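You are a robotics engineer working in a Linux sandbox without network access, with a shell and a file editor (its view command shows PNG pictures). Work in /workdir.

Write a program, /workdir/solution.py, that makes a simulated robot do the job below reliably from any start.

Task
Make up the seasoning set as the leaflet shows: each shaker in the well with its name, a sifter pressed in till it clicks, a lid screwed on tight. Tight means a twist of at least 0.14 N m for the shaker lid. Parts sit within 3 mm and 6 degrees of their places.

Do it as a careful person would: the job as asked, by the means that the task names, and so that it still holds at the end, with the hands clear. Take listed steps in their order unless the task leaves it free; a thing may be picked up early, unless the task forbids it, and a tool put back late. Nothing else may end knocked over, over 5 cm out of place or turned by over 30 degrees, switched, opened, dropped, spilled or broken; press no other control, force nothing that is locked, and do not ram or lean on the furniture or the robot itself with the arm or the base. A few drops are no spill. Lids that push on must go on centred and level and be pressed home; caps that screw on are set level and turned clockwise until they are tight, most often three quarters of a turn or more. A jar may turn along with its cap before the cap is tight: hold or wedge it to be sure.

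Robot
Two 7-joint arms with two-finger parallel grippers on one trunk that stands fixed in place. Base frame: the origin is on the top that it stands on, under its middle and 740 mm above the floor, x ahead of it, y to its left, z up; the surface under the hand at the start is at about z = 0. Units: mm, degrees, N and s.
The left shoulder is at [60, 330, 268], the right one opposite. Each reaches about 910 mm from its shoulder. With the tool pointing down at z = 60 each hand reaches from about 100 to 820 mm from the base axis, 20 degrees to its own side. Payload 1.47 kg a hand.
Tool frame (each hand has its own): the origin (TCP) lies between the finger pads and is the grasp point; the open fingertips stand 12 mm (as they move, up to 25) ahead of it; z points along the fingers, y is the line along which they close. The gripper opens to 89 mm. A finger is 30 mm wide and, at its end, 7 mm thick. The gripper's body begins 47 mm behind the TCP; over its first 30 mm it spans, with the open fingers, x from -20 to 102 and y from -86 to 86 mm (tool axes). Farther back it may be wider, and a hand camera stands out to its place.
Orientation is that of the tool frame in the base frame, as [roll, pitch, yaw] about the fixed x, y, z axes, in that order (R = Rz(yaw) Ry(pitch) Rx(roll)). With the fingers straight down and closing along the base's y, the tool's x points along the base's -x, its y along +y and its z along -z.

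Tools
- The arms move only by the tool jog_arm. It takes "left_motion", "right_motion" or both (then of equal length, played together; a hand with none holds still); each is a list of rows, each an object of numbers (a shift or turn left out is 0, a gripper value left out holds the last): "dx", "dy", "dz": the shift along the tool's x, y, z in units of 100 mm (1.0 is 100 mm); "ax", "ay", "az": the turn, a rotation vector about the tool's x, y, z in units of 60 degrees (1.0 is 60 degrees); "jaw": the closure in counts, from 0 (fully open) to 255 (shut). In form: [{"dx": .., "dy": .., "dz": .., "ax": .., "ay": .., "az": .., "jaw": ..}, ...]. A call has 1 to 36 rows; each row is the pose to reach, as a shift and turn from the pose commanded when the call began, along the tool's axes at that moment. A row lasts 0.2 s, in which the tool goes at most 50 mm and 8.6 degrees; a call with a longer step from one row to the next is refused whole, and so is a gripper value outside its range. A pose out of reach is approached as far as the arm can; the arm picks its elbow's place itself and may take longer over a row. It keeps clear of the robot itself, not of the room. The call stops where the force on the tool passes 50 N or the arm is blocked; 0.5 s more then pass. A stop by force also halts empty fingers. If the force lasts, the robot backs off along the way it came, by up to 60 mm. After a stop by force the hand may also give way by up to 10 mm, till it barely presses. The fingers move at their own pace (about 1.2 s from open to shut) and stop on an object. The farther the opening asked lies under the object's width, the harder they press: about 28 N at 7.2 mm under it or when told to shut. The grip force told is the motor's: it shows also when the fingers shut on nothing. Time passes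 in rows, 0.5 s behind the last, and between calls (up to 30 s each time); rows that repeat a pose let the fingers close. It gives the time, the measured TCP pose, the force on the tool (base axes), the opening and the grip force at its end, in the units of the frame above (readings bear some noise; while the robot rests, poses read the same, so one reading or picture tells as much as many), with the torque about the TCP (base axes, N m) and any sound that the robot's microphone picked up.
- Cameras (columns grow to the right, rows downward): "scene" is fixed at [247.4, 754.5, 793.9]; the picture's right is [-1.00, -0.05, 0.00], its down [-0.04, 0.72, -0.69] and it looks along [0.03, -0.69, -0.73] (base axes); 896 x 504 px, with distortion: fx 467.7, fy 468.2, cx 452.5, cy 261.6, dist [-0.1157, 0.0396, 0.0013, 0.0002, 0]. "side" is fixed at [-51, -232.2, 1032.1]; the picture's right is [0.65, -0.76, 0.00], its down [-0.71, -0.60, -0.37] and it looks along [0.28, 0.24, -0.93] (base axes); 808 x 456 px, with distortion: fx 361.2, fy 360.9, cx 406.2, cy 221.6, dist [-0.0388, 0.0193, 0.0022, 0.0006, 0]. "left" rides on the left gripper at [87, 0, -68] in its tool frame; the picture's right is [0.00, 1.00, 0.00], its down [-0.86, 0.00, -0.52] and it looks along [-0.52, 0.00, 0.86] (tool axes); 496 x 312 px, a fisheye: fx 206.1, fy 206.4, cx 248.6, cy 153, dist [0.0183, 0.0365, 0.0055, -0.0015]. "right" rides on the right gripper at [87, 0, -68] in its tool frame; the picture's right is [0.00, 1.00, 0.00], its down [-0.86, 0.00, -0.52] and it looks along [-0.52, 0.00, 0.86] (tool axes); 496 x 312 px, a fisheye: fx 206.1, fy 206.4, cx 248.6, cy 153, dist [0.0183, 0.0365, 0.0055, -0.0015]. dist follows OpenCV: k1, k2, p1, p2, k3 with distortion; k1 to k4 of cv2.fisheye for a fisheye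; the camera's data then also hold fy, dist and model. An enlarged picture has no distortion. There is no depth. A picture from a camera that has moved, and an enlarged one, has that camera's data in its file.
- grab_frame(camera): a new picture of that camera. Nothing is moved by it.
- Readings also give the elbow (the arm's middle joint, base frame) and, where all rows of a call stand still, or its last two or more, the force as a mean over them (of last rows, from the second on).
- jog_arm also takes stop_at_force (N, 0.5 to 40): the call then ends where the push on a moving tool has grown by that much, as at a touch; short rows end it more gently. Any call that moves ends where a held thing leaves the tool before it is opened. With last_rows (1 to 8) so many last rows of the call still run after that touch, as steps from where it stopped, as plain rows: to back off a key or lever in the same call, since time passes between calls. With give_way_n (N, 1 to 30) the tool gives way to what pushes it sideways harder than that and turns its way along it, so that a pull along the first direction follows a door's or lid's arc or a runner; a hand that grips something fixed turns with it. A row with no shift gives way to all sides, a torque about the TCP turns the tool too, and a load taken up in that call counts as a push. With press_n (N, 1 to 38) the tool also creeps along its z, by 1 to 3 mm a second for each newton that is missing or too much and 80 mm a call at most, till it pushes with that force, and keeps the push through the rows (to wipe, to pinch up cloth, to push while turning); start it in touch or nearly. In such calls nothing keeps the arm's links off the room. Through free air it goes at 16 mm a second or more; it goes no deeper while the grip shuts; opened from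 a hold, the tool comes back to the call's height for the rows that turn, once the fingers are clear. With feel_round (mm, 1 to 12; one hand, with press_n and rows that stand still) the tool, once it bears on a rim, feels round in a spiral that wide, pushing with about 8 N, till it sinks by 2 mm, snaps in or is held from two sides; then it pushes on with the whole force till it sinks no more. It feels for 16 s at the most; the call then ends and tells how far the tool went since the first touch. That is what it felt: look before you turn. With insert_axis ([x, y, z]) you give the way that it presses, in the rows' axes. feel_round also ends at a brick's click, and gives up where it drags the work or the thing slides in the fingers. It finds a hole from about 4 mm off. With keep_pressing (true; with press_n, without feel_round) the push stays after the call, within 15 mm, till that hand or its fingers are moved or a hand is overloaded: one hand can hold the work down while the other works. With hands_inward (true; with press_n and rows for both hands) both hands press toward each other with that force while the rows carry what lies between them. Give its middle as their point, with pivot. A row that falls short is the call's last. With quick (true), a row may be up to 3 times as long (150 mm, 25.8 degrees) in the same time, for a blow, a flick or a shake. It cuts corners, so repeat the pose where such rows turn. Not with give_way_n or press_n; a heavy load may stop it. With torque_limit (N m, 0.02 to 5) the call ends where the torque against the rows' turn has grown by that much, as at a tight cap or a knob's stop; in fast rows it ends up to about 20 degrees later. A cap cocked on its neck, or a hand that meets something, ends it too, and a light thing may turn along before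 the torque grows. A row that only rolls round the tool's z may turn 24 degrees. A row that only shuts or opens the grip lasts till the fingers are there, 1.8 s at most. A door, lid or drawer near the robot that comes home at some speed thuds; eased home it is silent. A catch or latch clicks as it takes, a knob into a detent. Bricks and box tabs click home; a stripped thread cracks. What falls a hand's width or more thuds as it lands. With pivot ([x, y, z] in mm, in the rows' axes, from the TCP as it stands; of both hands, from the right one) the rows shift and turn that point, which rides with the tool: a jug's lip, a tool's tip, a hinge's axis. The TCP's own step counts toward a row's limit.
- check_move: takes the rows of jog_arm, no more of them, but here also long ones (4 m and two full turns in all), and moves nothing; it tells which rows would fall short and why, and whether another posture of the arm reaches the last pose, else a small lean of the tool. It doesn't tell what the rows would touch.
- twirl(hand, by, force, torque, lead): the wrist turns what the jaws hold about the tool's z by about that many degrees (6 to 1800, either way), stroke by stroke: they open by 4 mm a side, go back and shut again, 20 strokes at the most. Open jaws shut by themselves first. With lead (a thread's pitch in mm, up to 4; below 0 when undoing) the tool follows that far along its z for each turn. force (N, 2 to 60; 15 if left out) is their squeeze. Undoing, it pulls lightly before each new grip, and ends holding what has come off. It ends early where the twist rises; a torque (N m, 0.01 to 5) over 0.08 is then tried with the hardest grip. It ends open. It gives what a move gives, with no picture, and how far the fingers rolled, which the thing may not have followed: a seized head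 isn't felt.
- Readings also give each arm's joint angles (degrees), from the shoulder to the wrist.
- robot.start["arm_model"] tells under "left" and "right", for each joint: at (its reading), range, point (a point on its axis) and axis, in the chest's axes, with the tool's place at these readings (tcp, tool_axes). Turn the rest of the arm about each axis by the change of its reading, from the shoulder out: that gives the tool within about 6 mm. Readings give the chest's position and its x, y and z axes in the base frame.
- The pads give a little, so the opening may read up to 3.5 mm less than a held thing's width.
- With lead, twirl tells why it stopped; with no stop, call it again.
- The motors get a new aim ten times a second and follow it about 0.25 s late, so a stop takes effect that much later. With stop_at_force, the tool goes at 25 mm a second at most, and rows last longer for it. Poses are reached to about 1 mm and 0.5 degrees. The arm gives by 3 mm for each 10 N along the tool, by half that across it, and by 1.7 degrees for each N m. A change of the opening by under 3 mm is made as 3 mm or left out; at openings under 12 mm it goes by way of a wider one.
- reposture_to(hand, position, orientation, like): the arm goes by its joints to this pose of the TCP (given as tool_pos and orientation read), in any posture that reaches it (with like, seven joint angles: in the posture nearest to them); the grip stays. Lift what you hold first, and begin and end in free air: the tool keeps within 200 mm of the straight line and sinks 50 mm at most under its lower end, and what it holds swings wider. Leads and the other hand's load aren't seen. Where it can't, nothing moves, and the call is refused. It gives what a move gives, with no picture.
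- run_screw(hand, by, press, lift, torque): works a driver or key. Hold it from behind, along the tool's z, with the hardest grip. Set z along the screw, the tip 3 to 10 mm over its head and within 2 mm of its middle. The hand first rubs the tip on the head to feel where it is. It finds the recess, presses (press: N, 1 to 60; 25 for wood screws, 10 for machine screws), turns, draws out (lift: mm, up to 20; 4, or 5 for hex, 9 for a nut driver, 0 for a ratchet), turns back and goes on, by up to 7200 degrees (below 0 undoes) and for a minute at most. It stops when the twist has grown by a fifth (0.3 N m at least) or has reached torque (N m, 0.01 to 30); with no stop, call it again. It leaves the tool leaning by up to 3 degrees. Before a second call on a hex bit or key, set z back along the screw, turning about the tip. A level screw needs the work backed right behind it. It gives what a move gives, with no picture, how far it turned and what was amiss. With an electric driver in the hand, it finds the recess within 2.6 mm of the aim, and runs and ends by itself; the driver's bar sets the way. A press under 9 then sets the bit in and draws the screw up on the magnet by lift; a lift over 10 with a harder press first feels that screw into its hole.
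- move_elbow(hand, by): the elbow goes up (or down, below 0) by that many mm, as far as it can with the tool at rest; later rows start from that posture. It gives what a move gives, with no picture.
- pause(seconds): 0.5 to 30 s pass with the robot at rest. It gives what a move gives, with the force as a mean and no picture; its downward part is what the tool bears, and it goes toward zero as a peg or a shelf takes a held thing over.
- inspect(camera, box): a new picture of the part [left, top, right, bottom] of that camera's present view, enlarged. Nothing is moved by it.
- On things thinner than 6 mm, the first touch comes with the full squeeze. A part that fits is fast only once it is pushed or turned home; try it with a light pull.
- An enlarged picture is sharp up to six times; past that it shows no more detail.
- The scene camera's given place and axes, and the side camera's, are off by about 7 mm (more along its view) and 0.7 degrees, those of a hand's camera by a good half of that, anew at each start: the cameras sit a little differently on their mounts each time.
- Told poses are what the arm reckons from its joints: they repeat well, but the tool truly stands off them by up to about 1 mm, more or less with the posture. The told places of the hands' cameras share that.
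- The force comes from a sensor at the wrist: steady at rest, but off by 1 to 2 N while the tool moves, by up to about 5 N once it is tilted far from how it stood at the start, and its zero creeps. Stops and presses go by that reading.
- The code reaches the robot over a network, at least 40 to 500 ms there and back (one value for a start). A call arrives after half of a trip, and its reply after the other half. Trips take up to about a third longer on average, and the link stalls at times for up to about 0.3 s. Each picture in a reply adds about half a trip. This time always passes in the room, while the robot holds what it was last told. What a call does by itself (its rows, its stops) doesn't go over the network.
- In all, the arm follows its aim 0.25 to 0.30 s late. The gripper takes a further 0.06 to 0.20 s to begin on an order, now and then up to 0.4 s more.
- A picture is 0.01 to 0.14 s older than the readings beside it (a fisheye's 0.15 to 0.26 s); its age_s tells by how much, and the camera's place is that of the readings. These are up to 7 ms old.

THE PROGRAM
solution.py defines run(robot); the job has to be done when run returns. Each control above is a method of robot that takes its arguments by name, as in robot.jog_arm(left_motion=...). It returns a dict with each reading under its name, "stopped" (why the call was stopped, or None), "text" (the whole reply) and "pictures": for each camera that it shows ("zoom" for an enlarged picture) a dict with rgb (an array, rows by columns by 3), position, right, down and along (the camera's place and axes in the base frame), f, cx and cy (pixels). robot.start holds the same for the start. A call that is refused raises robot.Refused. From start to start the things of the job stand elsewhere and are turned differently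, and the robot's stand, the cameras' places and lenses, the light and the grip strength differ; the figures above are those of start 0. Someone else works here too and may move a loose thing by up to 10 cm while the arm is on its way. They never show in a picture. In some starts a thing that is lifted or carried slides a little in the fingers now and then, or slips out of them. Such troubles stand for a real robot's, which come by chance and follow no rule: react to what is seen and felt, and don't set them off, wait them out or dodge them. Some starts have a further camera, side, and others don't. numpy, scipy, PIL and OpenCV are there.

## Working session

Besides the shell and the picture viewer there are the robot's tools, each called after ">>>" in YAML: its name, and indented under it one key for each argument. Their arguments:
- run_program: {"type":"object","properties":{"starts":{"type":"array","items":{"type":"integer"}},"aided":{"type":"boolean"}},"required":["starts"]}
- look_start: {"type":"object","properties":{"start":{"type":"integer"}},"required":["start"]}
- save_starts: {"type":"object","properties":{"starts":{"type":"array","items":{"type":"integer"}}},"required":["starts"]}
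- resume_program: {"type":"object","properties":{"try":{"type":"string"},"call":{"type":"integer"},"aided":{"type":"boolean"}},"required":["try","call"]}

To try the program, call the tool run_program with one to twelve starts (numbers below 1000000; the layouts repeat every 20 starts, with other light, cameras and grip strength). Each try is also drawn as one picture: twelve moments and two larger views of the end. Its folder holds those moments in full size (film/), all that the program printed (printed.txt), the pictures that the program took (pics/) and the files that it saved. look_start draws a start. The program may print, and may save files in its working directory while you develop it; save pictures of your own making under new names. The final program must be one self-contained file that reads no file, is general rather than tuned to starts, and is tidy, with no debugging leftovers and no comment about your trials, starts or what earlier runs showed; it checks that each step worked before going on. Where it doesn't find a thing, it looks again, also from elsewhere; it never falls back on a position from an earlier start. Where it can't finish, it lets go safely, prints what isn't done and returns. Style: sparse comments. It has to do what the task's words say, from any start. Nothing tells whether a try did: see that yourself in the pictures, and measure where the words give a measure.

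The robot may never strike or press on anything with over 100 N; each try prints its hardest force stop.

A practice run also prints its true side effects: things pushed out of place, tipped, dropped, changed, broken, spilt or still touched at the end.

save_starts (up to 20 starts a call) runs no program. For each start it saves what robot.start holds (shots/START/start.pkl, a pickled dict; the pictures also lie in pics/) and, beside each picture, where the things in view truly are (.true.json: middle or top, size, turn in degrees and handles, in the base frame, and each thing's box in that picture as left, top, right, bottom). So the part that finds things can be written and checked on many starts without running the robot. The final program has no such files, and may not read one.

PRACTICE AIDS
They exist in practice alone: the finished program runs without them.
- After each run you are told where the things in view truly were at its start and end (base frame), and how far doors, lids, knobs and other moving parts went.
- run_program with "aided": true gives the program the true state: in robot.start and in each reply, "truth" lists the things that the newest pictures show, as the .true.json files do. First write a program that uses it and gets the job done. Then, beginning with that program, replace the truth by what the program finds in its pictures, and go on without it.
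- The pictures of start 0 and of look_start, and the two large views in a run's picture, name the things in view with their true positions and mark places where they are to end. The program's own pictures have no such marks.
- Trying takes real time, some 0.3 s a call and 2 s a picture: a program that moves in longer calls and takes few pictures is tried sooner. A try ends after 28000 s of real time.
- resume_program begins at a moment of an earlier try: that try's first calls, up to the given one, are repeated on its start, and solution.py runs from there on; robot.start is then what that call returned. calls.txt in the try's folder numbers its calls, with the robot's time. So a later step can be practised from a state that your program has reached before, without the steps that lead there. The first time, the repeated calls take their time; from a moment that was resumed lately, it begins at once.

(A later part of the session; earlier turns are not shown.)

View /workdir/pics/m0.png

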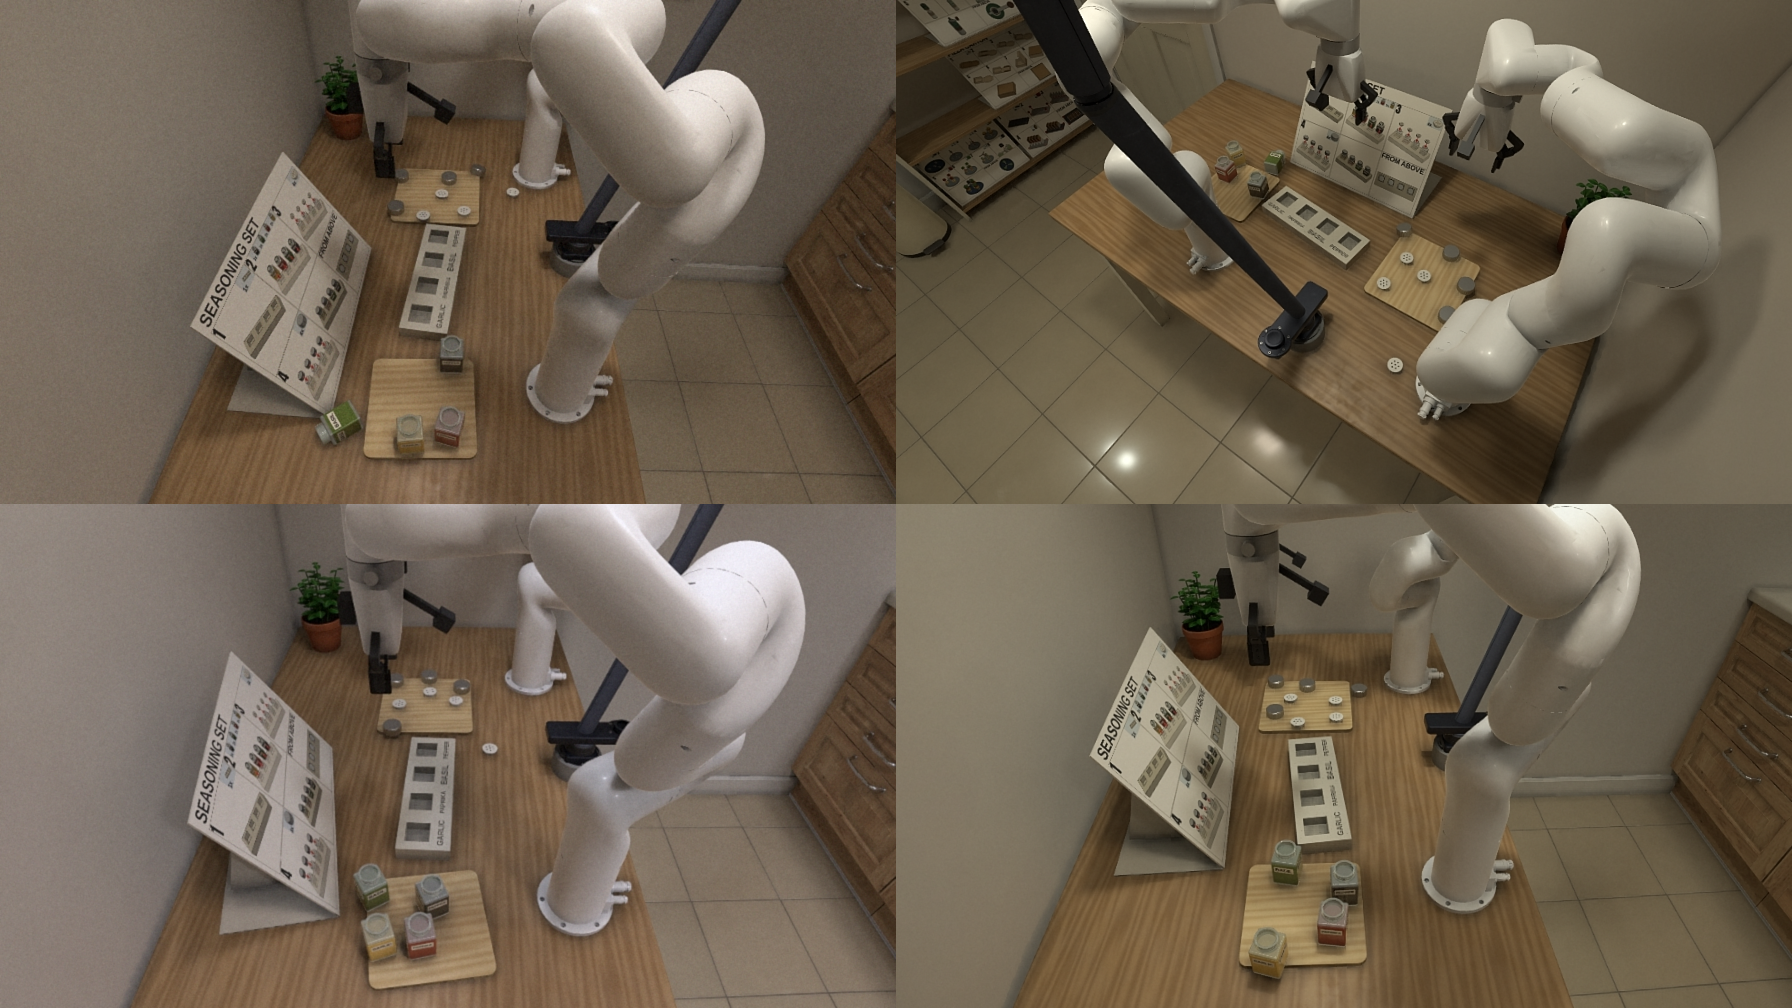

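View /workdir/pics/m3.png

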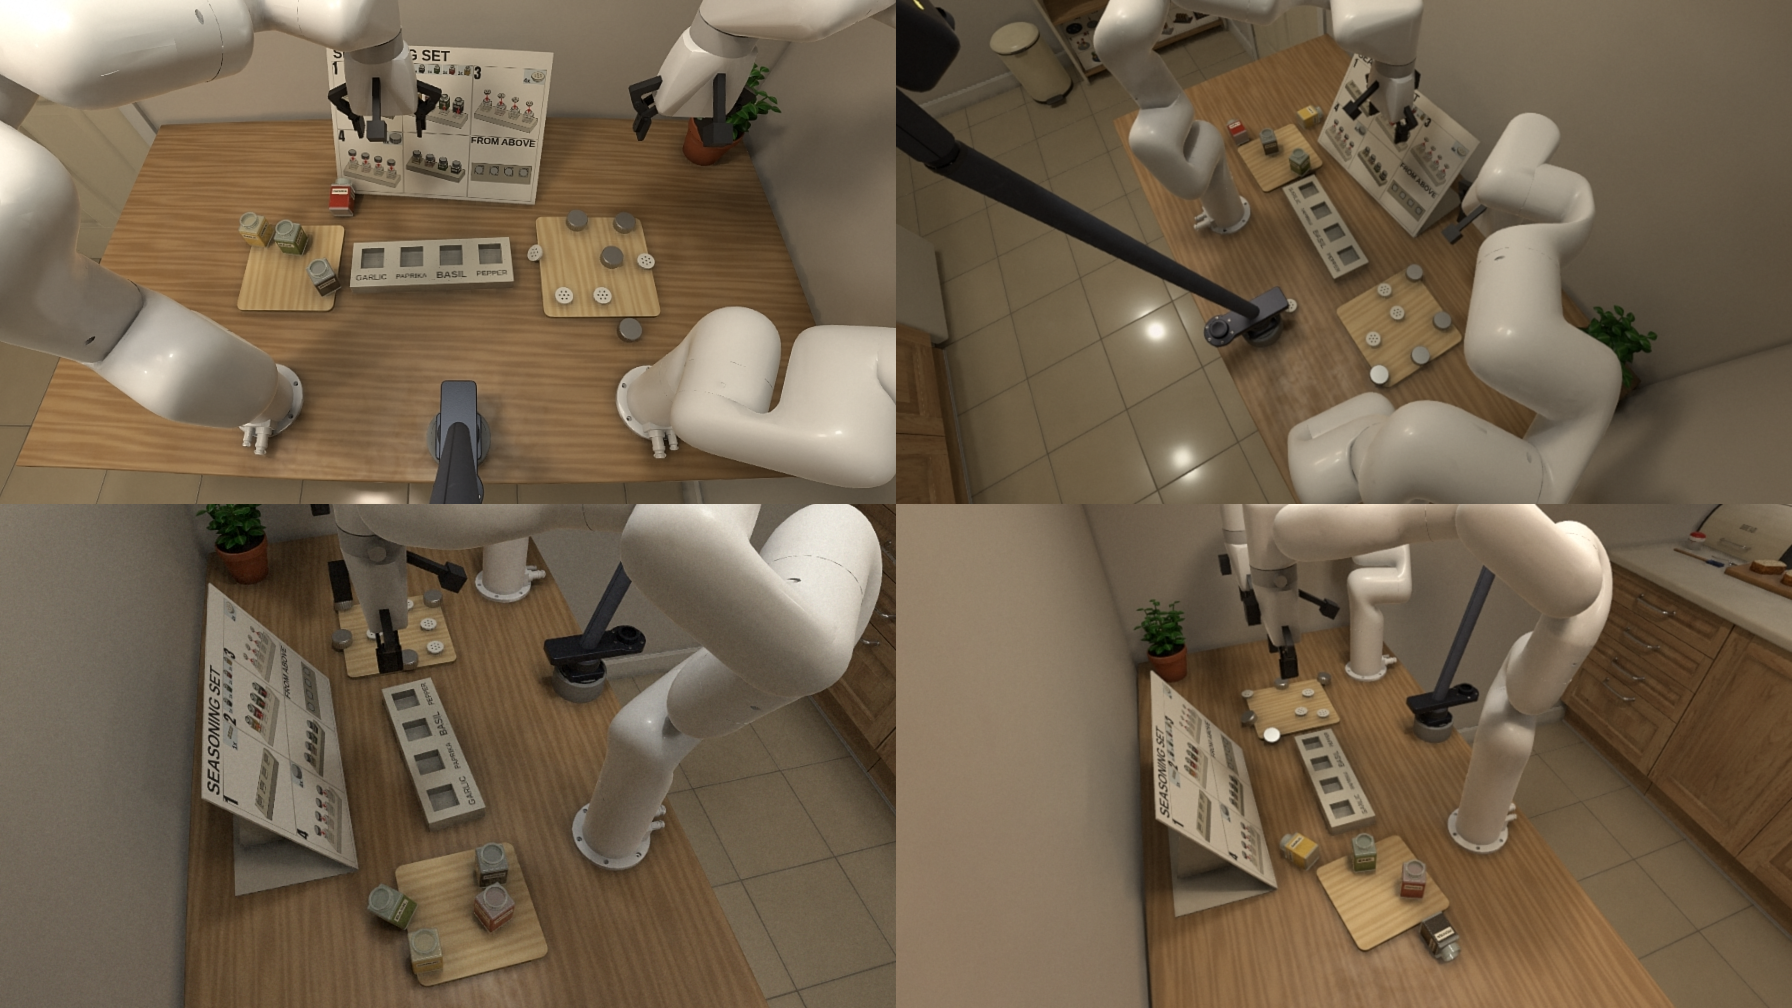

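```bash
mkdir -p /workdir/dev; cd /workdir; cat > dev/base.py <<'EOF'
import numpy as np, cv2, pickle
from scipy.spatial.transform import Rotation as Rot

def pose_of(r, side):
    return np.array(r[side+'_tool_pos'], float), Rot.from_euler('xyz', r[side+'_orientation'], degrees=True).as_matrix()

def down(yaw=0.0, pitch=0.0):
    # yaw 0: camera toward the robot. pitch>0 : fingers lean back toward the camera side
    return Rot.from_euler('z', yaw, degrees=True).as_matrix() @ np.diag([-1., 1, -1]) @ Rot.from_euler('y', pitch, degrees=True).as_matrix()

class Bot:
    def __init__(s, robot):
        s.robot = robot; s.r = robot.start
    def pose(s, side): return pose_of(s.r, side)
    def rows(s, side, p, R, jaw=None, step=40, ang=8):
        p0, R0 = s.pose(side)
        d = R0.T @ (np.asarray(p, float) - p0); w = Rot.from_matrix(R0.T @ R).as_rotvec(degrees=True)
        n = int(max(1, np.ceil(np.linalg.norm(d)/step), np.ceil(np.linalg.norm(w)/ang)))
        out = []
        for i in range(1, n+1):
            t = i/n
            row = dict(zip(('dx','dy','dz','ax','ay','az'), map(float, np.r_[d*t/100, w*t/60])))
            if jaw is not None: row['jaw'] = jaw
            out.append(row)
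        return out
    def move(s, side, p, R, jaw=None, step=40, ang=8, **kw):
        s.r = s.robot.jog_arm(**{side+'_motion': s.rows(side, p, R, jaw, step, ang)}, **kw)
        return s.r
EOF
cat dev/base.py > solution.py; cat >> solution.py <<'EOF'

def run(robot):
    b = Bot(robot)
    r = b.move('left', [300, 450, 330], down())
    print(r['text']); print(list(r['pictures']))
    r = robot.inspect(camera='scene', box=[320,40,560,210]); print(r['text']); print({k:v for k,v in r['pictures']['zoom'].items() if k!='rgb'}, r['pictures']['zoom']['rgb'].shape)
    robot.inspect(camera='scene', box=[325,60,405,130])
    robot.inspect(camera='scene', box=[398,60,478,130])
    robot.inspect(camera='scene', box=[470,60,550,135])
    robot.inspect(camera='scene', box=[330,128,410,200])
    robot.inspect(camera='scene', box=[398,128,478,200])
    robot.inspect(camera='scene', box=[465,130,545,205])
    robot.inspect(camera='scene', box=[230,175,370,305])
    robot.inspect(camera='scene', box=[345,225,520,305])
    robot.inspect(camera='scene', box=[520,200,670,350])
    r = b.move('left', [330, 330, 200], down(0, -25))
    r = robot.grab_frame(camera='left')
    print(r['text'])
    r = robot.inspect(camera='left', box=[150,50,350,220]); print({k:v for k,v in r['pictures']['zoom'].items() if k!='rgb'}, r['pictures']['zoom']['rgb'].shape)
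    r = b.move('right', [330, -230, 120], down(0, -25))
    r = robot.grab_frame(camera='right')
    r = robot.inspect(camera='right', box=[150,50,350,220])
EOF
```

```text
(no output)
```

>>> run_program:
  starts: [12]
  aided: true

```text
start 12: the program ran to its end; ended at 7 s after 17 calls; force stops 0; side effects: none; picture: runs/002_start12/film.png
truly, at the start (base frame, mm): seasoning block middle [319.0, 53.0, 15.0], turned -88.0 degrees; garlic shaker middle [383.0, 406.0, 46.0], turned 80.0 degrees; paprika shaker middle [472.0, 244.0, 29.0], turned 89.0 degrees; basil shaker middle [364.0, 330.0, 46.0], turned 82.0 degrees; pepper shaker middle [279.0, 252.0, 46.0], turned 123.0 degrees; sifter middle [253.0, -193.0, 16.0], turned 90.0 degrees; sifter middle [253.0, -265.0, 16.0], turned 90.0 degrees; sifter middle [346.0, -149.0, 12.0], turned -168.0 degrees; sifter middle [326.0, -362.0, 16.0], turned 1.0 degrees; shaker lid middle [188.0, -308.0, 10.0], turned -109.0 degrees; shaker lid middle [414.0, -334.0, 20.0], turned 45.0 degrees; shaker lid middle [419.0, -237.0, 20.0], turned 54.0 degrees; shaker lid middle [334.0, -295.0, 20.0], turned -152.0 degrees; seasoning set leaflet middle [582.0, 44.0, 133.0], turned -95.0 degrees; lid board middle [325.0, -265.0, 5.0], turned -90.0 degrees; shaker board middle [320.0, 330.0, 5.0], turned -90.0 degrees
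truly, at the end (base frame, mm): seasoning block middle [319.0, 53.0, 15.0], turned -88.0 degrees; garlic shaker middle [383.0, 406.0, 46.0], turned 80.0 degrees; paprika shaker middle [472.0, 244.0, 29.0], turned 89.0 degrees; basil shaker middle [364.0, 330.0, 46.0], turned 82.0 degrees; pepper shaker middle [279.0, 252.0, 46.0], turned 123.0 degrees; sifter middle [253.0, -193.0, 16.0], turned 90.0 degrees; sifter middle [253.0, -265.0, 16.0], turned 90.0 degrees; sifter middle [346.0, -149.0, 12.0], turned -168.0 degrees; sifter middle [326.0, -362.0, 16.0], turned 1.0 degrees; shaker lid middle [188.0, -308.0, 10.0], turned -109.0 degrees; shaker lid middle [414.0, -334.0, 20.0], turned 45.0 degrees; shaker lid middle [419.0, -237.0, 20.0], turned 54.0 degrees; shaker lid middle [334.0, -295.0, 20.0], turned -152.0 degrees; lid board middle [325.0, -265.0, 5.0], turned -90.0 degrees; shaker board middle [320.0, 330.0, 5.0], turned -90.0 degrees; seasoning set leaflet middle [582.0, 44.0, 133.0], turned -95.0 degrees
time: 2.8
left_tool_pos: [300.2, 449.8, 330.0]
left_orientation: [-179.7, 0.0, 179.9]
left_wrist_force: [0.0, -0.2, -0.1]
left_wrist_torque: [0.03, 0.0, 0.0]
left_gripper_width: 88.8
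left_gripper_force: 0.0
left_joint angles: [40.0, -60.3, -36.5, 132.4, -31.5, 100.4, -166.6]
left_elbow: [-99.1, 504.0, 450.0]
right_tool_pos: [383.4, -311.7, 313.5]
right_orientation: [179.9, 0.1, 179.8]
right_wrist_force: [-0.2, 0.0, 0.0]
right_wrist_torque: [-0.02, -0.03, 0.0]
right_gripper_width: 88.8
right_gripper_force: 0.1
right_joint angles: [60.6, -44.1, -39.9, 129.5, -26.5, 87.3, -148.9]
right_elbow: [4.1, -498.9, 507.0]
left joints allow a turn about the tool's z of: [60.0, -360.0]
chest position: [0.1, 0.2, 268.1]
chest axes: [[1.0, 0.0001, 0.0], [-0.0001, 1.0, 0.0], [0.0, 0.0, 1.0]]
head pan, tilt: [0.6, 61.3]
[]
2.83 times; it has an f, cx and cy of its own
{'position': array([-90.9,   0.8, 782.9]), 'right': array([ 0.0112, -0.9999,  0.    ]), 'down': array([-0.8768, -0.0098, -0.4807]), 'along': array([ 0.4807,  0.0054, -0.8769]), 'f': 1291.3, 'cx': 485.3, 'cy': 651.7, 'age_s': 0.025} (506, 896, 3)
taken
{'position': array([223.8, 330.1, 224.4]), 'right': array([-0.002 ,  1.    ,  0.0066]), 'down': array([ 0.5587, -0.0043,  0.8294]), 'along': array([ 0.8294,  0.0053, -0.5587]), 'f': 436.0, 'cx': 243.8, 'cy': 296.4, 'age_s': 0.209} (496, 496, 3)
```

```bash
cd /workdir; ls runs/002_start12 runs/002_start12/pics runs/002_start12/film; cat runs/002_start12/calls.txt
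```

```text
runs/002_start12:
calls.txt
film
film.png
pics
printed.txt
solution.py

runs/002_start12/film:
00_0s.png
01_0s.png
02_0s.png
03_5s.png
04_5s.png
05_5s.png
06_5s.png
07_5s.png
08_5s.png
09_7s.png
10_7s.png
11_7s.png

runs/002_start12/pics:
000_left.json
000_left.png
000_right.json
000_right.png
000_scene.json
000_scene.png
000_side.json
000_side.png
002_zoom.json
002_zoom.png
003_zoom.json
003_zoom.png
004_zoom.json
004_zoom.png
005_zoom.json
005_zoom.png
006_zoom.json
006_zoom.png
007_zoom.json
007_zoom.png
008_zoom.json
008_zoom.png
009_zoom.json
009_zoom.png
010_zoom.json
010_zoom.png
011_zoom.json
011_zoom.png
014_left.json
014_left.png
015_zoom.json
015_zoom.png
017_right.json
017_right.png
018_zoom.json
018_zoom.png
1 2.8 s jog_arm
2 2.8 s inspect
3 2.9 s inspect
4 3.0 s inspect
5 3.1 s inspect
6 3.2 s inspect
7 3.3 s inspect
8 3.4 s inspect
9 3.4 s inspect
10 3.5 s inspect
11 3.6 s inspect
12 5.2 s jog_arm
13 5.3 s grab_frame
14 5.3 s inspect
15 7.2 s jog_arm
16 7.2 s grab_frame
17 7.3 s inspect
```

```bash
cd /workdir; cat > dev/mont.py <<'EOF'
import sys,cv2,numpy as np
def mont(files,out,cols=3,w=600,scale=None):
    ims=[cv2.imread(f) if isinstance(f,str) else f for f in files]
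    ims=[cv2.resize(i,(w,int(i.shape[0]*w/i.shape[1])),interpolation=cv2.INTER_CUBIC if i.shape[1]<w else cv2.INTER_AREA) for i in ims]
    h=max(i.shape[0] for i in ims)
    ims=[np.pad(i,((0,h-i.shape[0]),(0,0),(0,0))) for i in ims]
    while len(ims)%cols: ims.append(np.zeros_like(ims[0]))
    cv2.imwrite(out,np.vstack([np.hstack(ims[i:i+cols]) for i in range(0,len(ims),cols)]))
if __name__=='__main__':
    mont(sys.argv[4:],sys.argv[1],int(sys.argv[2]),int(sys.argv[3]))
EOF
P=runs/002_start12/pics; python3 dev/mont.py pics/a.png 3 600 $P/00[3-8]_zoom.png; python3 dev/mont.py pics/b.png 3 600 $P/009_zoom.png $P/01[01]_zoom.png $P/014_left.png $P/015_zoom.png $P/017_right.png
```

```text
(no output)
```

View /workdir/pics/a.png

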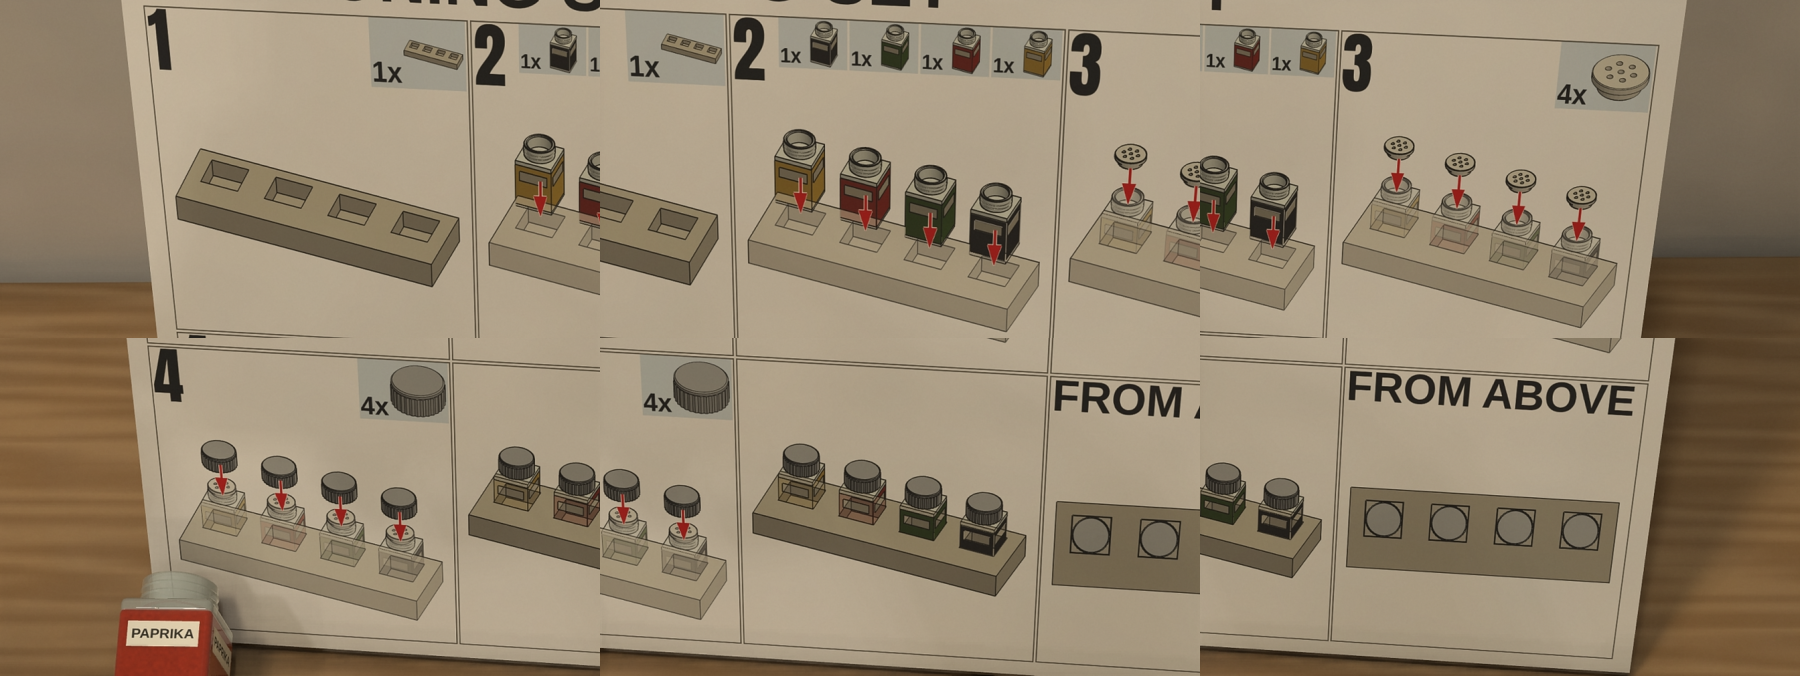

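View /workdir/pics/b.png

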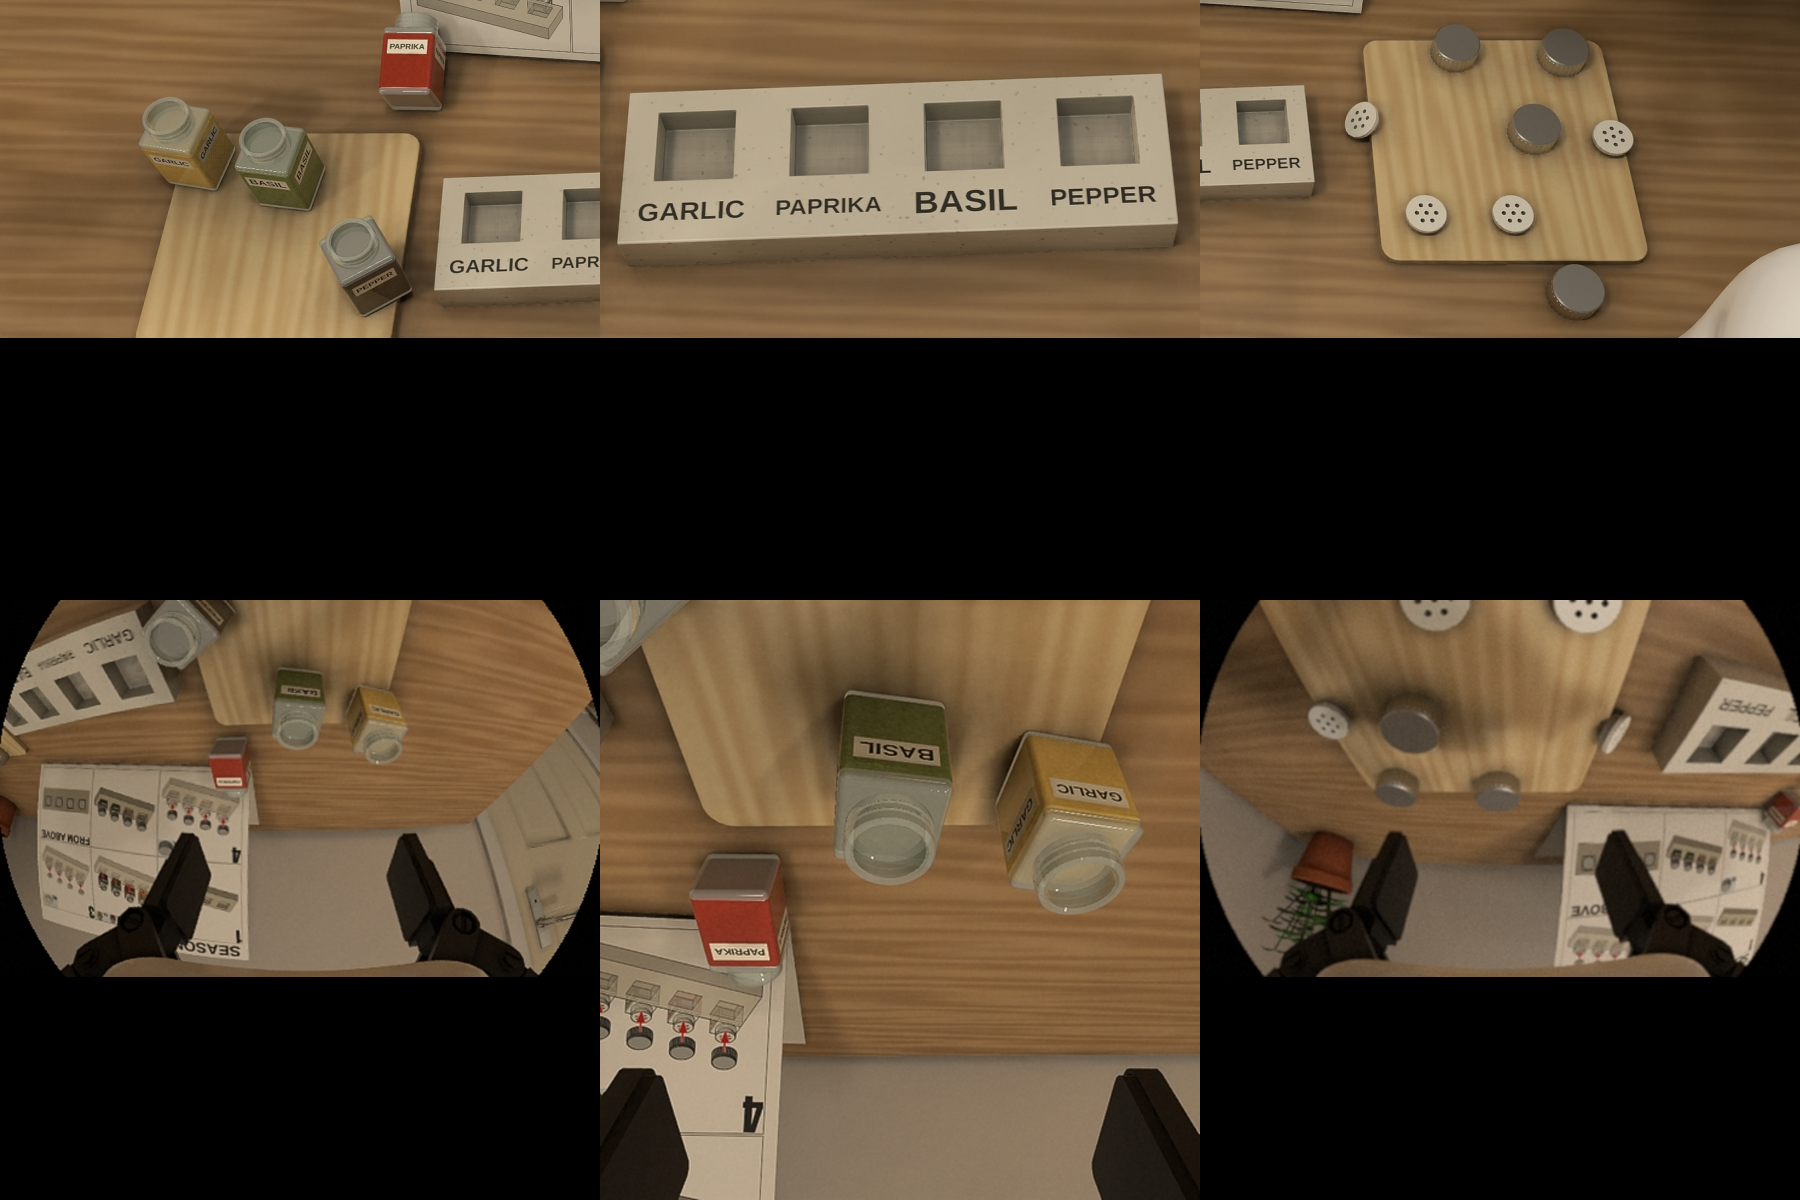

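```bash
cd /workdir; cat >> dev/base.py <<'EOF'

def project(pic, P):
    P = np.atleast_2d(np.asarray(P, float)) - pic['position']
    q = np.c_[P @ pic['right'], P @ pic['down'], P @ pic['along']]
    xy = q[:, :2] / q[:, 2:]
    m = pic.get('model')
    if m == 'fisheye':
        r = np.hypot(q[:,0], q[:,1]) + 1e-9; t = np.arctan2(r, q[:,2]); k = pic['dist']
        xy = q[:, :2] * (t*(1+k[0]*t**2+k[1]*t**4+k[2]*t**6+k[3]*t**8)/r)[:, None]
    elif m == 'radial':
        k1,k2,p1,p2,k3 = pic['dist']; x,y = xy.T; r2 = x*x+y*y; g = 1+k1*r2+k2*r2**2+k3*r2**3
        xy = np.c_[x*g+2*p1*x*y+p2*(r2+2*x*x), y*g+p1*(r2+2*y*y)+2*p2*x*y]
    return xy*[pic['f'], pic.get('fy', pic['f'])] + [pic['cx'], pic['cy']]

def zoom(robot, cam, P, half):
    pic = robot.grab_frame(camera=cam)['pictures'][cam]
    u, v = project(pic, P)[0]
    h = half*pic['f']/np.linalg.norm(np.asarray(P)-pic['position'])
    H, W = pic['rgb'].shape[:2]
    box = [int(max(0,u-h)), int(max(0,v-h)), int(min(W,u+h)), int(min(H,v+h))]
    return robot.inspect(camera=cam, box=box)['pictures']['zoom']
def short(r, side):
    return {k.replace(side+'_',''): r[k] for k in r if k.startswith(side) and 'elbow' not in k} | {'t': r.get('time'), 'stopped': r['stopped']}
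EOF
cat dev/base.py > solution.py; cat >> solution.py <<'EOF'

def run(robot):
    b = Bot(robot)
    print(robot.start['truth'][0])
    # left camera looks level toward -y
    R = down(-90, -58.8)
    tgt = np.array([300, -150, 200.])
    print(R[:,2], R@np.array([-.52,0,.86]))
    cam = tgt + [0, 200, 0]
    r = b.move('left', cam - R@np.array([87,0,-68.]), R); print(r['text'])
    r = b.move('right', tgt + [0,0,10], down(90)); print(r['text'])
    for jaw in (0, 100, 135, 160, 255):
        r = robot.jog_arm(right_motion=[{'jaw': jaw}]); print(short(r,'right'))
        zoom(robot, 'left', tgt+[0,0,30], 75)
        zoom(robot, 'right', tgt, 55)
    r = robot.jog_arm(right_motion=[{'jaw': 100}])
    # sifter
    b.move('right', [253,-215,120], down(90))
    r = b.move('right', [253,-215,50], down(90))
    r = b.move('right', [253,-215,25], down(90), stop_at_force=3, step=5); print(r['text'])
    p,_ = b.pose('right')
    r = b.move('right', p+[0,0,5], down(90)); print(short(r,'right'))
    r = robot.jog_arm(right_motion=[{'jaw': 175}]); print(r['text'])
    b.move('right', [253,-215,120], down(90))
    r = b.move('right', tgt + [0,0,18], down(90))
    zoom(robot, 'left', tgt, 28)
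    zoom(robot, 'right', tgt, 28)
    b.move('right', [253,-215,120], down(90))
    b.move('right', p+[0,0,5], down(90))
    r = robot.jog_arm(right_motion=[{'jaw': 80}])
    b.move('right', [253,-215,120], down(90))
    b.move('right', [238,-273,120], down(0))
    b.move('right', [238,-273,40], down(0))
    r = robot.jog_arm(right_motion=[{'jaw': 160}]); print(r['text'])
    b.move('right', [238,-273,120], down(0))
    r = b.move('right', tgt + [0,0,40], down(90))
    zoom(robot, 'left', tgt+[0,0,20], 32)
    zoom(robot, 'right', tgt+[0,0,20], 32)
    r = b.move('right', tgt + [0,0,20], down(90,-50)); print(r['text'])
    zoom(robot, 'left', b.pose('right')[0]+b.pose('right')[1][:,2]*20, 32)
    r = b.move('right', tgt + [0,0,20], down(90,50)); print(r['text'])
    zoom(robot, 'left', b.pose('right')[0]+b.pose('right')[1][:,2]*20, 32)
EOF
```

```text
(no output)
```

>>> run_program:
  starts: [2]
  aided: true

```text
start 2: the program ran to its end; ended at 53 s after 58 calls; force stops 0; side effects: pressed on wallx- with the arm or base; picture: runs/003_start2/film.png
truly, at the start (base frame, mm): seasoning block middle [309.0, 91.0, 15.0], turned -92.0 degrees; garlic shaker middle [374.0, 415.0, 46.0], turned -160.0 degrees; paprika shaker middle [312.0, 413.0, 46.0], turned 12.0 degrees; basil shaker middle [394.0, 328.0, 46.0], turned 31.0 degrees; pepper shaker middle [296.0, 346.0, 46.0], turned -156.0 degrees; sifter middle [180.0, -50.0, 6.0], turned -84.0 degrees; sifter middle [253.0, -215.0, 16.0], turned 90.0 degrees; sifter middle [389.0, -200.0, 16.0], turned -33.0 degrees; sifter middle [317.0, -252.0, 16.0], turned 105.0 degrees; shaker lid middle [238.0, -273.0, 20.0], turned 154.0 degrees; shaker lid middle [321.0, -318.0, 20.0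], turned -105.0 degrees; shaker lid middle [398.0, -108.0, 20.0], turned -128.0 degrees; shaker lid middle [406.0, -299.0, 20.0], turned 167.0 degrees; lid board middle [325.0, -215.0, 5.0], turned -90.0 degrees; seasoning set leaflet middle [581.0, 173.0, 133.0], turned -79.0 degrees; shaker board middle [303.0, 376.0, 5.0], turned -82.0 degrees
truly, at the end (base frame, mm): seasoning block middle [309.0, 91.0, 15.0], turned -92.0 degrees; garlic shaker middle [374.0, 415.0, 46.0], turned -160.0 degrees; paprika shaker middle [312.0, 413.0, 46.0], turned 12.0 degrees; basil shaker middle [394.0, 328.0, 46.0], turned 31.0 degrees; pepper shaker middle [296.0, 346.0, 46.0], turned -156.0 degrees; sifter middle [180.0, -50.0, 6.0], turned -84.0 degrees; sifter middle [253.0, -215.0, 16.0], turned 90.0 degrees; sifter middle [389.0, -200.0, 16.0], turned -33.0 degrees; sifter middle [317.0, -252.0, 16.0], turned 105.0 degrees; shaker lid middle [238.0, -273.0, 20.0], turned 154.0 degrees; shaker lid middle [321.0, -318.0, 20.0], turned -105.0 degrees; shaker lid middle [398.0, -108.0, 20.0], turned -128.0 degrees; shaker lid middle [406.0, -299.0, 20.0], turned 167.0 degrees; lid board middle [325.0, -215.0, 5.0], turned -90.0 degrees; seasoning set leaflet middle [581.0, 173.0, 133.0], turned -79.0 degrees
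ce: [-0.1, 0.1, 0.0]
right_mean force: [-0.13, -0.04, 0.13]
right_wrist_torque: [-0.02, -0.02, 0.0]
right_gripper_width: 32.8
right_gripper_force: 0.0
right_joint angles: [114.8, -113.0, -64.8, 162.2, -73.2, 119.3, -172.1]
right_elbow: [219.9, -562.9, 174.0]
right joints allow a turn about the tool's z of: [360.0, 0.0]
chest position: [-0.1, 0.2, 268.1]
chest axes: [[1.0, 0.0, 0.0], [0.0, 1.0, 0.0], [0.0, 0.0, 1.0]]
hardest press of base, trunk or arm so far: 78 N
stops so far: 3
time: 49.5
left_tool_pos: [300.2, -53.3, 238.9]
left_orientation: [-179.9, 58.6, 90.1]
left_wrist_force: [0.1, -0.2, -2.6]
left_wrist_torque: [-0.33, -0.02, -0.02]
left_gripper_width: 88.9
left_gripper_force: 0.0
left_joint angles: [120.8, -63.0, -84.8, 152.2, -76.5, 10.1, -175.3]
left_elbow: [237.2, 525.9, 405.0]
right_tool_pos: [298.8, -148.4, 232.8]
right_orientation: [-179.9, 20.3, -90.2]
right_wrist_force: [-0.1, -0.2, 0.2]
right_wrist_torque: [0.02, 0.01, -0.02]
right_gripper_width: 32.8
right_gripper_force: 0.1
right_joint angles: [126.7, -115.6, -45.4, 148.9, -65.9, 114.0, -175.4]
right_elbow: [257.0, -532.1, 175.1]
right hand out of reach, approached as far as the arm can: row 4 (row 4: joint 2, 7 at its end (1 is at the shoulder); short by 5.0 mm and 8.0 degrees)
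right joints allow a turn about the tool's z of: [360.0, 0.0]
chest position: [-0.1, 0.2, 268.1]
chest axes: [[1.0, -0.0001, 0.0], [0.0001, 1.0, 0.0], [0.0, 0.0, 1.0]]
hardest press of base, trunk or arm so far: 100 N
stops so far: 4
time: 52.7
left_tool_pos: [300.3, -53.2, 239.0]
left_orientation: [-179.9, 58.6, 90.1]
left_wrist_force: [0.1, -0.1, -2.6]
left_wrist_torque: [-0.34, -0.01, -0.03]
left_gripper_width: 88.9
left_gripper_force: 0.0
left_joint angles: [120.7, -63.0, -84.7, 152.2, -76.5, 10.1, -175.3]
left_elbow: [237.2, 525.9, 405.0]
right_tool_pos: [300.0, -150.2, 222.4]
right_orientation: [179.9, -39.7, -90.2]
right_wrist_force: [0.2, 0.2, -0.2]
right_wrist_torque: [0.0, 0.01, 0.02]
right_gripper_width: 32.8
right_gripper_force: 0.1
right_joint angles: [156.2, -69.1, -69.9, 120.4, -51.0, 134.1, -163.2]
right_elbow: [324.0, -392.9, 389.0]
right hand out of reach, approached as far as the arm can: row 9 (row 9: the arm would meet the other arm; short by 2.0 mm and 10.0 degrees)
right joints allow a turn about the tool's z of: [10.0, -20.0]
chest position: [-0.1, 0.2, 268.1]
chest axes: [[1.0, 0.0, 0.0], [0.0, 1.0, 0.0], [0.0, 0.0, 1.0]]
hardest press of base, trunk or arm so far: 100 N
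stops so far: 4
```

```bash
cd /workdir; cat runs/003_start2/printed.txt | grep -v -E "^(left_|chest)" | cut -c1-420 | head -90; ls runs/003_start2/pics | grep zoom.png
```

```text
{'name': 'seasoning block', 'centre': [309.0, 91.0, 15.0], 'size': [304.0, 96.0, 30.0], 'yaw': -92.0, 'tilt': 0, 'foot_top_z': [0.0, 30.0]}
[ 1.89929019e-16 -8.55364260e-01 -5.18027009e-01] [ 2.23152010e-16 -1.00498731e+00 -7.13812777e-04]
time: 3.5
right_tool_pos: [381.5, -261.8, 308.5]
right_orientation: [-179.9, 0.0, 180.0]
right_wrist_force: [-0.1, 0.0, -0.1]
right_wrist_torque: [0.01, -0.01, 0.0]
right_gripper_width: 88.9
right_gripper_force: 0.0
right_joint angles: [72.8, -45.0, -42.4, 129.4, -28.6, 87.4, -138.7]
right_elbow: [40.9, -512.0, 503.1]
left joints allow a turn about the tool's z of: [0.0, -360.0]
time: 6.7
right_tool_pos: [299.9, -150.1, 209.4]
right_orientation: [179.9, 0.1, -89.8]
right_wrist_force: [-0.2, 0.0, 0.2]
right_wrist_torque: [0.0, -0.02, 0.0]
right_gripper_width: 88.9
right_gripper_force: 0.0
right_joint angles: [125.8, -88.3, -54.4, 143.1, -59.2, 108.9, -175.5]
right_elbow: [266.0, -542.2, 307.1]
right joints allow a turn about the tool's z of: [360.0, -10.0]
{'tool_pos': [300.0, -150.2, 209.6], 'orientation': [179.9, 0.0, -90.0], 'wrist_force': [-0.1, -0.1, 0.1], 'mean force': [-0.09, -0.05, 0.04], 'wrist_torque': [0.01, -0.02, 0.0], 'gripper_width': 88.9, 'gripper_force': 0.1, 'joint angles': [125.8, -88.1, -54.4, 143.0, -59.2, 108.9, -175.3], "right joints allow a turn about the tool's z of": [360.0, -10.0], 't': 7.6, 'stopped': None}
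{'tool_pos': [299.9, -150.2, 209.6], 'orientation': [179.9, 0.0, -90.0], 'wrist_force': [-0.1, 0.0, 0.0], 'mean force': [-0.08, -0.07, 0.03], 'wrist_torque': [0.01, -0.02, 0.0], 'gripper_width': 54.1, 'gripper_force': 0.0, 'joint angles': [125.8, -88.1, -54.4, 143.0, -59.2, 108.9, -175.3], "right joints allow a turn about the tool's z of": [360.0, -10.0], 't': 10.3, 'stopped': None}
{'tool_pos': [299.9, -150.2, 209.6], 'orientation': [179.9, 0.0, -90.0], 'wrist_force': [-0.1, -0.1, 0.0], 'mean force': [-0.09, -0.1, 0.05], 'wrist_torque': [0.02, -0.01, -0.01], 'gripper_width': 42.1, 'gripper_force': 0.0, 'joint angles': [125.8, -88.1, -54.4, 143.0, -59.2, 108.9, -175.3], "right joints allow a turn about the tool's z of": [360.0, -10.0], 't': 12.8, 'stopped': None}
{'tool_pos': [299.9, -150.2, 209.5], 'orientation': [179.9, 0.0, -90.0], 'wrist_force': [0.0, -0.1, 0.0], 'mean force': [-0.09, -0.09, 0.05], 'wrist_torque': [0.03, -0.01, 0.0], 'gripper_width': 32.8, 'gripper_force': 0.0, 'joint angles': [125.8, -88.1, -54.5, 143.0, -59.2, 108.9, -175.3], "right joints allow a turn about the tool's z of": [360.0, -10.0], 't': 15.3, 'stopped': None}
{'tool_pos': [299.9, -150.2, 209.5], 'orientation': [179.9, 0.0, -90.0], 'wrist_force': [-0.1, -0.1, 0.1], 'mean force': [-0.09, -0.1, 0.02], 'wrist_torque': [0.01, -0.01, 0.0], 'gripper_width': 0.0, 'gripper_force': 19.1, 'joint angles': [125.8, -88.1, -54.5, 143.0, -59.2, 108.9, -175.3], "right joints allow a turn about the tool's z of": [360.0, -10.0], 't': 18.0, 'stopped': None}
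time: 25.7
right_tool_pos: [261.4, -199.0, 107.6]
right_orientation: [179.8, -0.1, -90.1]
right_wrist_force: [0.0, -0.1, 0.0]
right_wrist_torque: [0.01, 0.0, -0.01]
right_gripper_width: 54.1
right_gripper_force: 0.0
right_joint angles: [113.6, -116.0, -66.6, 162.0, -75.8, 121.9, -175.6]
right_elbow: [213.1, -559.9, 158.1]
right hand out of reach, approached as far as the arm can: row 2 (row 2: joint 2, 7 at its end (1 is at the shoulder); short by 5.0 mm and 0.0 degrees)
right joints allow a turn about the tool's z of: [360.0, 0.0]
hardest press of base, trunk or arm so far: 63 N
stops so far: 1
{'tool_pos': [261.4, -199.4, 112.1], 'orientation': [-179.7, -0.1, -90.1], 'wrist_force': [0.0, 0.0, 0.0], 'wrist_torque': [0.01, 0.02, 0.0], 'gripper_width': 54.1, 'gripper_force': 0.0, 'joint angles': [113.7, -114.5, -65.5, 162.1, -74.7, 120.9, -175.4], "right joints allow a turn about the tool's z of": [360.0, 0.0], 't': 26.6, 'stopped': None}
time: 28.2
right_tool_pos: [261.2, -199.3, 112.3]
right_orientation: [-179.7, -0.1, -90.1]
right_wrist_force: [0.1, 0.1, -0.1]
right_mean force: [-0.04, 0.08, -0.02]
right_wrist_torque: [-0.01, 0.02, -0.01]
right_gripper_width: 28.1
right_gripper_force: 0.2
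right_joint angles: [113.7, -114.5, -65.4, 162.1, -74.6, 120.9, -175.4]
right_elbow: [214.0, -562.9, 167.1]
right joints allow a turn about the tool's z of: [360.0, 0.0]
hardest press of base, trunk or arm so far: 63 N
stops so far: 1
time: 43.0
right_tool_pos: [254.5, -192.9, 115.5]
right_orientation: [-179.9, 0.2, -91.8]
right_wrist_force: [-0.1, 0.1, 0.0]
right_mean force: [-0.13, -0.04, 0.13]
right_wrist_torque: [-0.02, -0.02, 0.0]
right_gripper_width: 32.8
right_gripper_force: 0.0
right_joint angles: [114.8, -113.0, -64.8, 162.2, -73.2, 119.3, -172.1]
right_elbow: [219.9, -562.9, 174.0]
right joints allow a turn about the tool's z of: [360.0, 0.0]
hardest press of base, trunk or arm so far: 78 N
stops so far: 3
time: 49.5
right_tool_pos: [298.8, -148.4, 232.8]
right_orientation: [-179.9, 20.3, -90.2]
right_wrist_force: [-0.1, -0.2, 0.2]
right_wrist_torque: [0.02, 0.01, -0.02]
right_gripper_width: 32.8
right_gripper_force: 0.1
right_joint angles: [126.7, -115.6, -45.4, 148.9, -65.9, 114.0, -175.4]
right_elbow: [257.0, -532.1, 175.1]
right hand out of reach, approached as far as the arm can: row 4 (row 4: joint 2, 7 at its end (1 is at the shoulder); short by 5.0 mm and 8.0 degrees)
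right joints allow a turn about the tool's z of: [360.0, 0.0]
hardest press of base, trunk or arm so far: 100 N
stops so far: 4
time: 52.7
right_tool_pos: [300.0, -150.2, 222.4]
right_orientation: [179.9, -39.7, -90.2]
right_wrist_force: [0.2, 0.2, -0.2]
right_wrist_torque: [0.0, 0.01, 0.02]
right_gripper_width: 32.8
right_gripper_force: 0.1
right_joint angles: [156.2, -69.1, -69.9, 120.4, -51.0, 134.1, -163.2]
right_elbow: [324.0, -392.9, 389.0]
right hand out of reach, approached as far as the arm can: row 9 (row 9: the arm would meet the other arm; short by 2.0 mm and 10.0 degrees)
006_zoom.png
008_zoom.png
011_zoom.png
013_zoom.png
017_zoom.png
019_zoom.png
022_zoom.png
024_zoom.png
028_zoom.png
030_zoom.png
042_zoom.png
044_zoom.png
058_zoom.png
060_zoom.png
063_zoom.png
067_zoom.png
```

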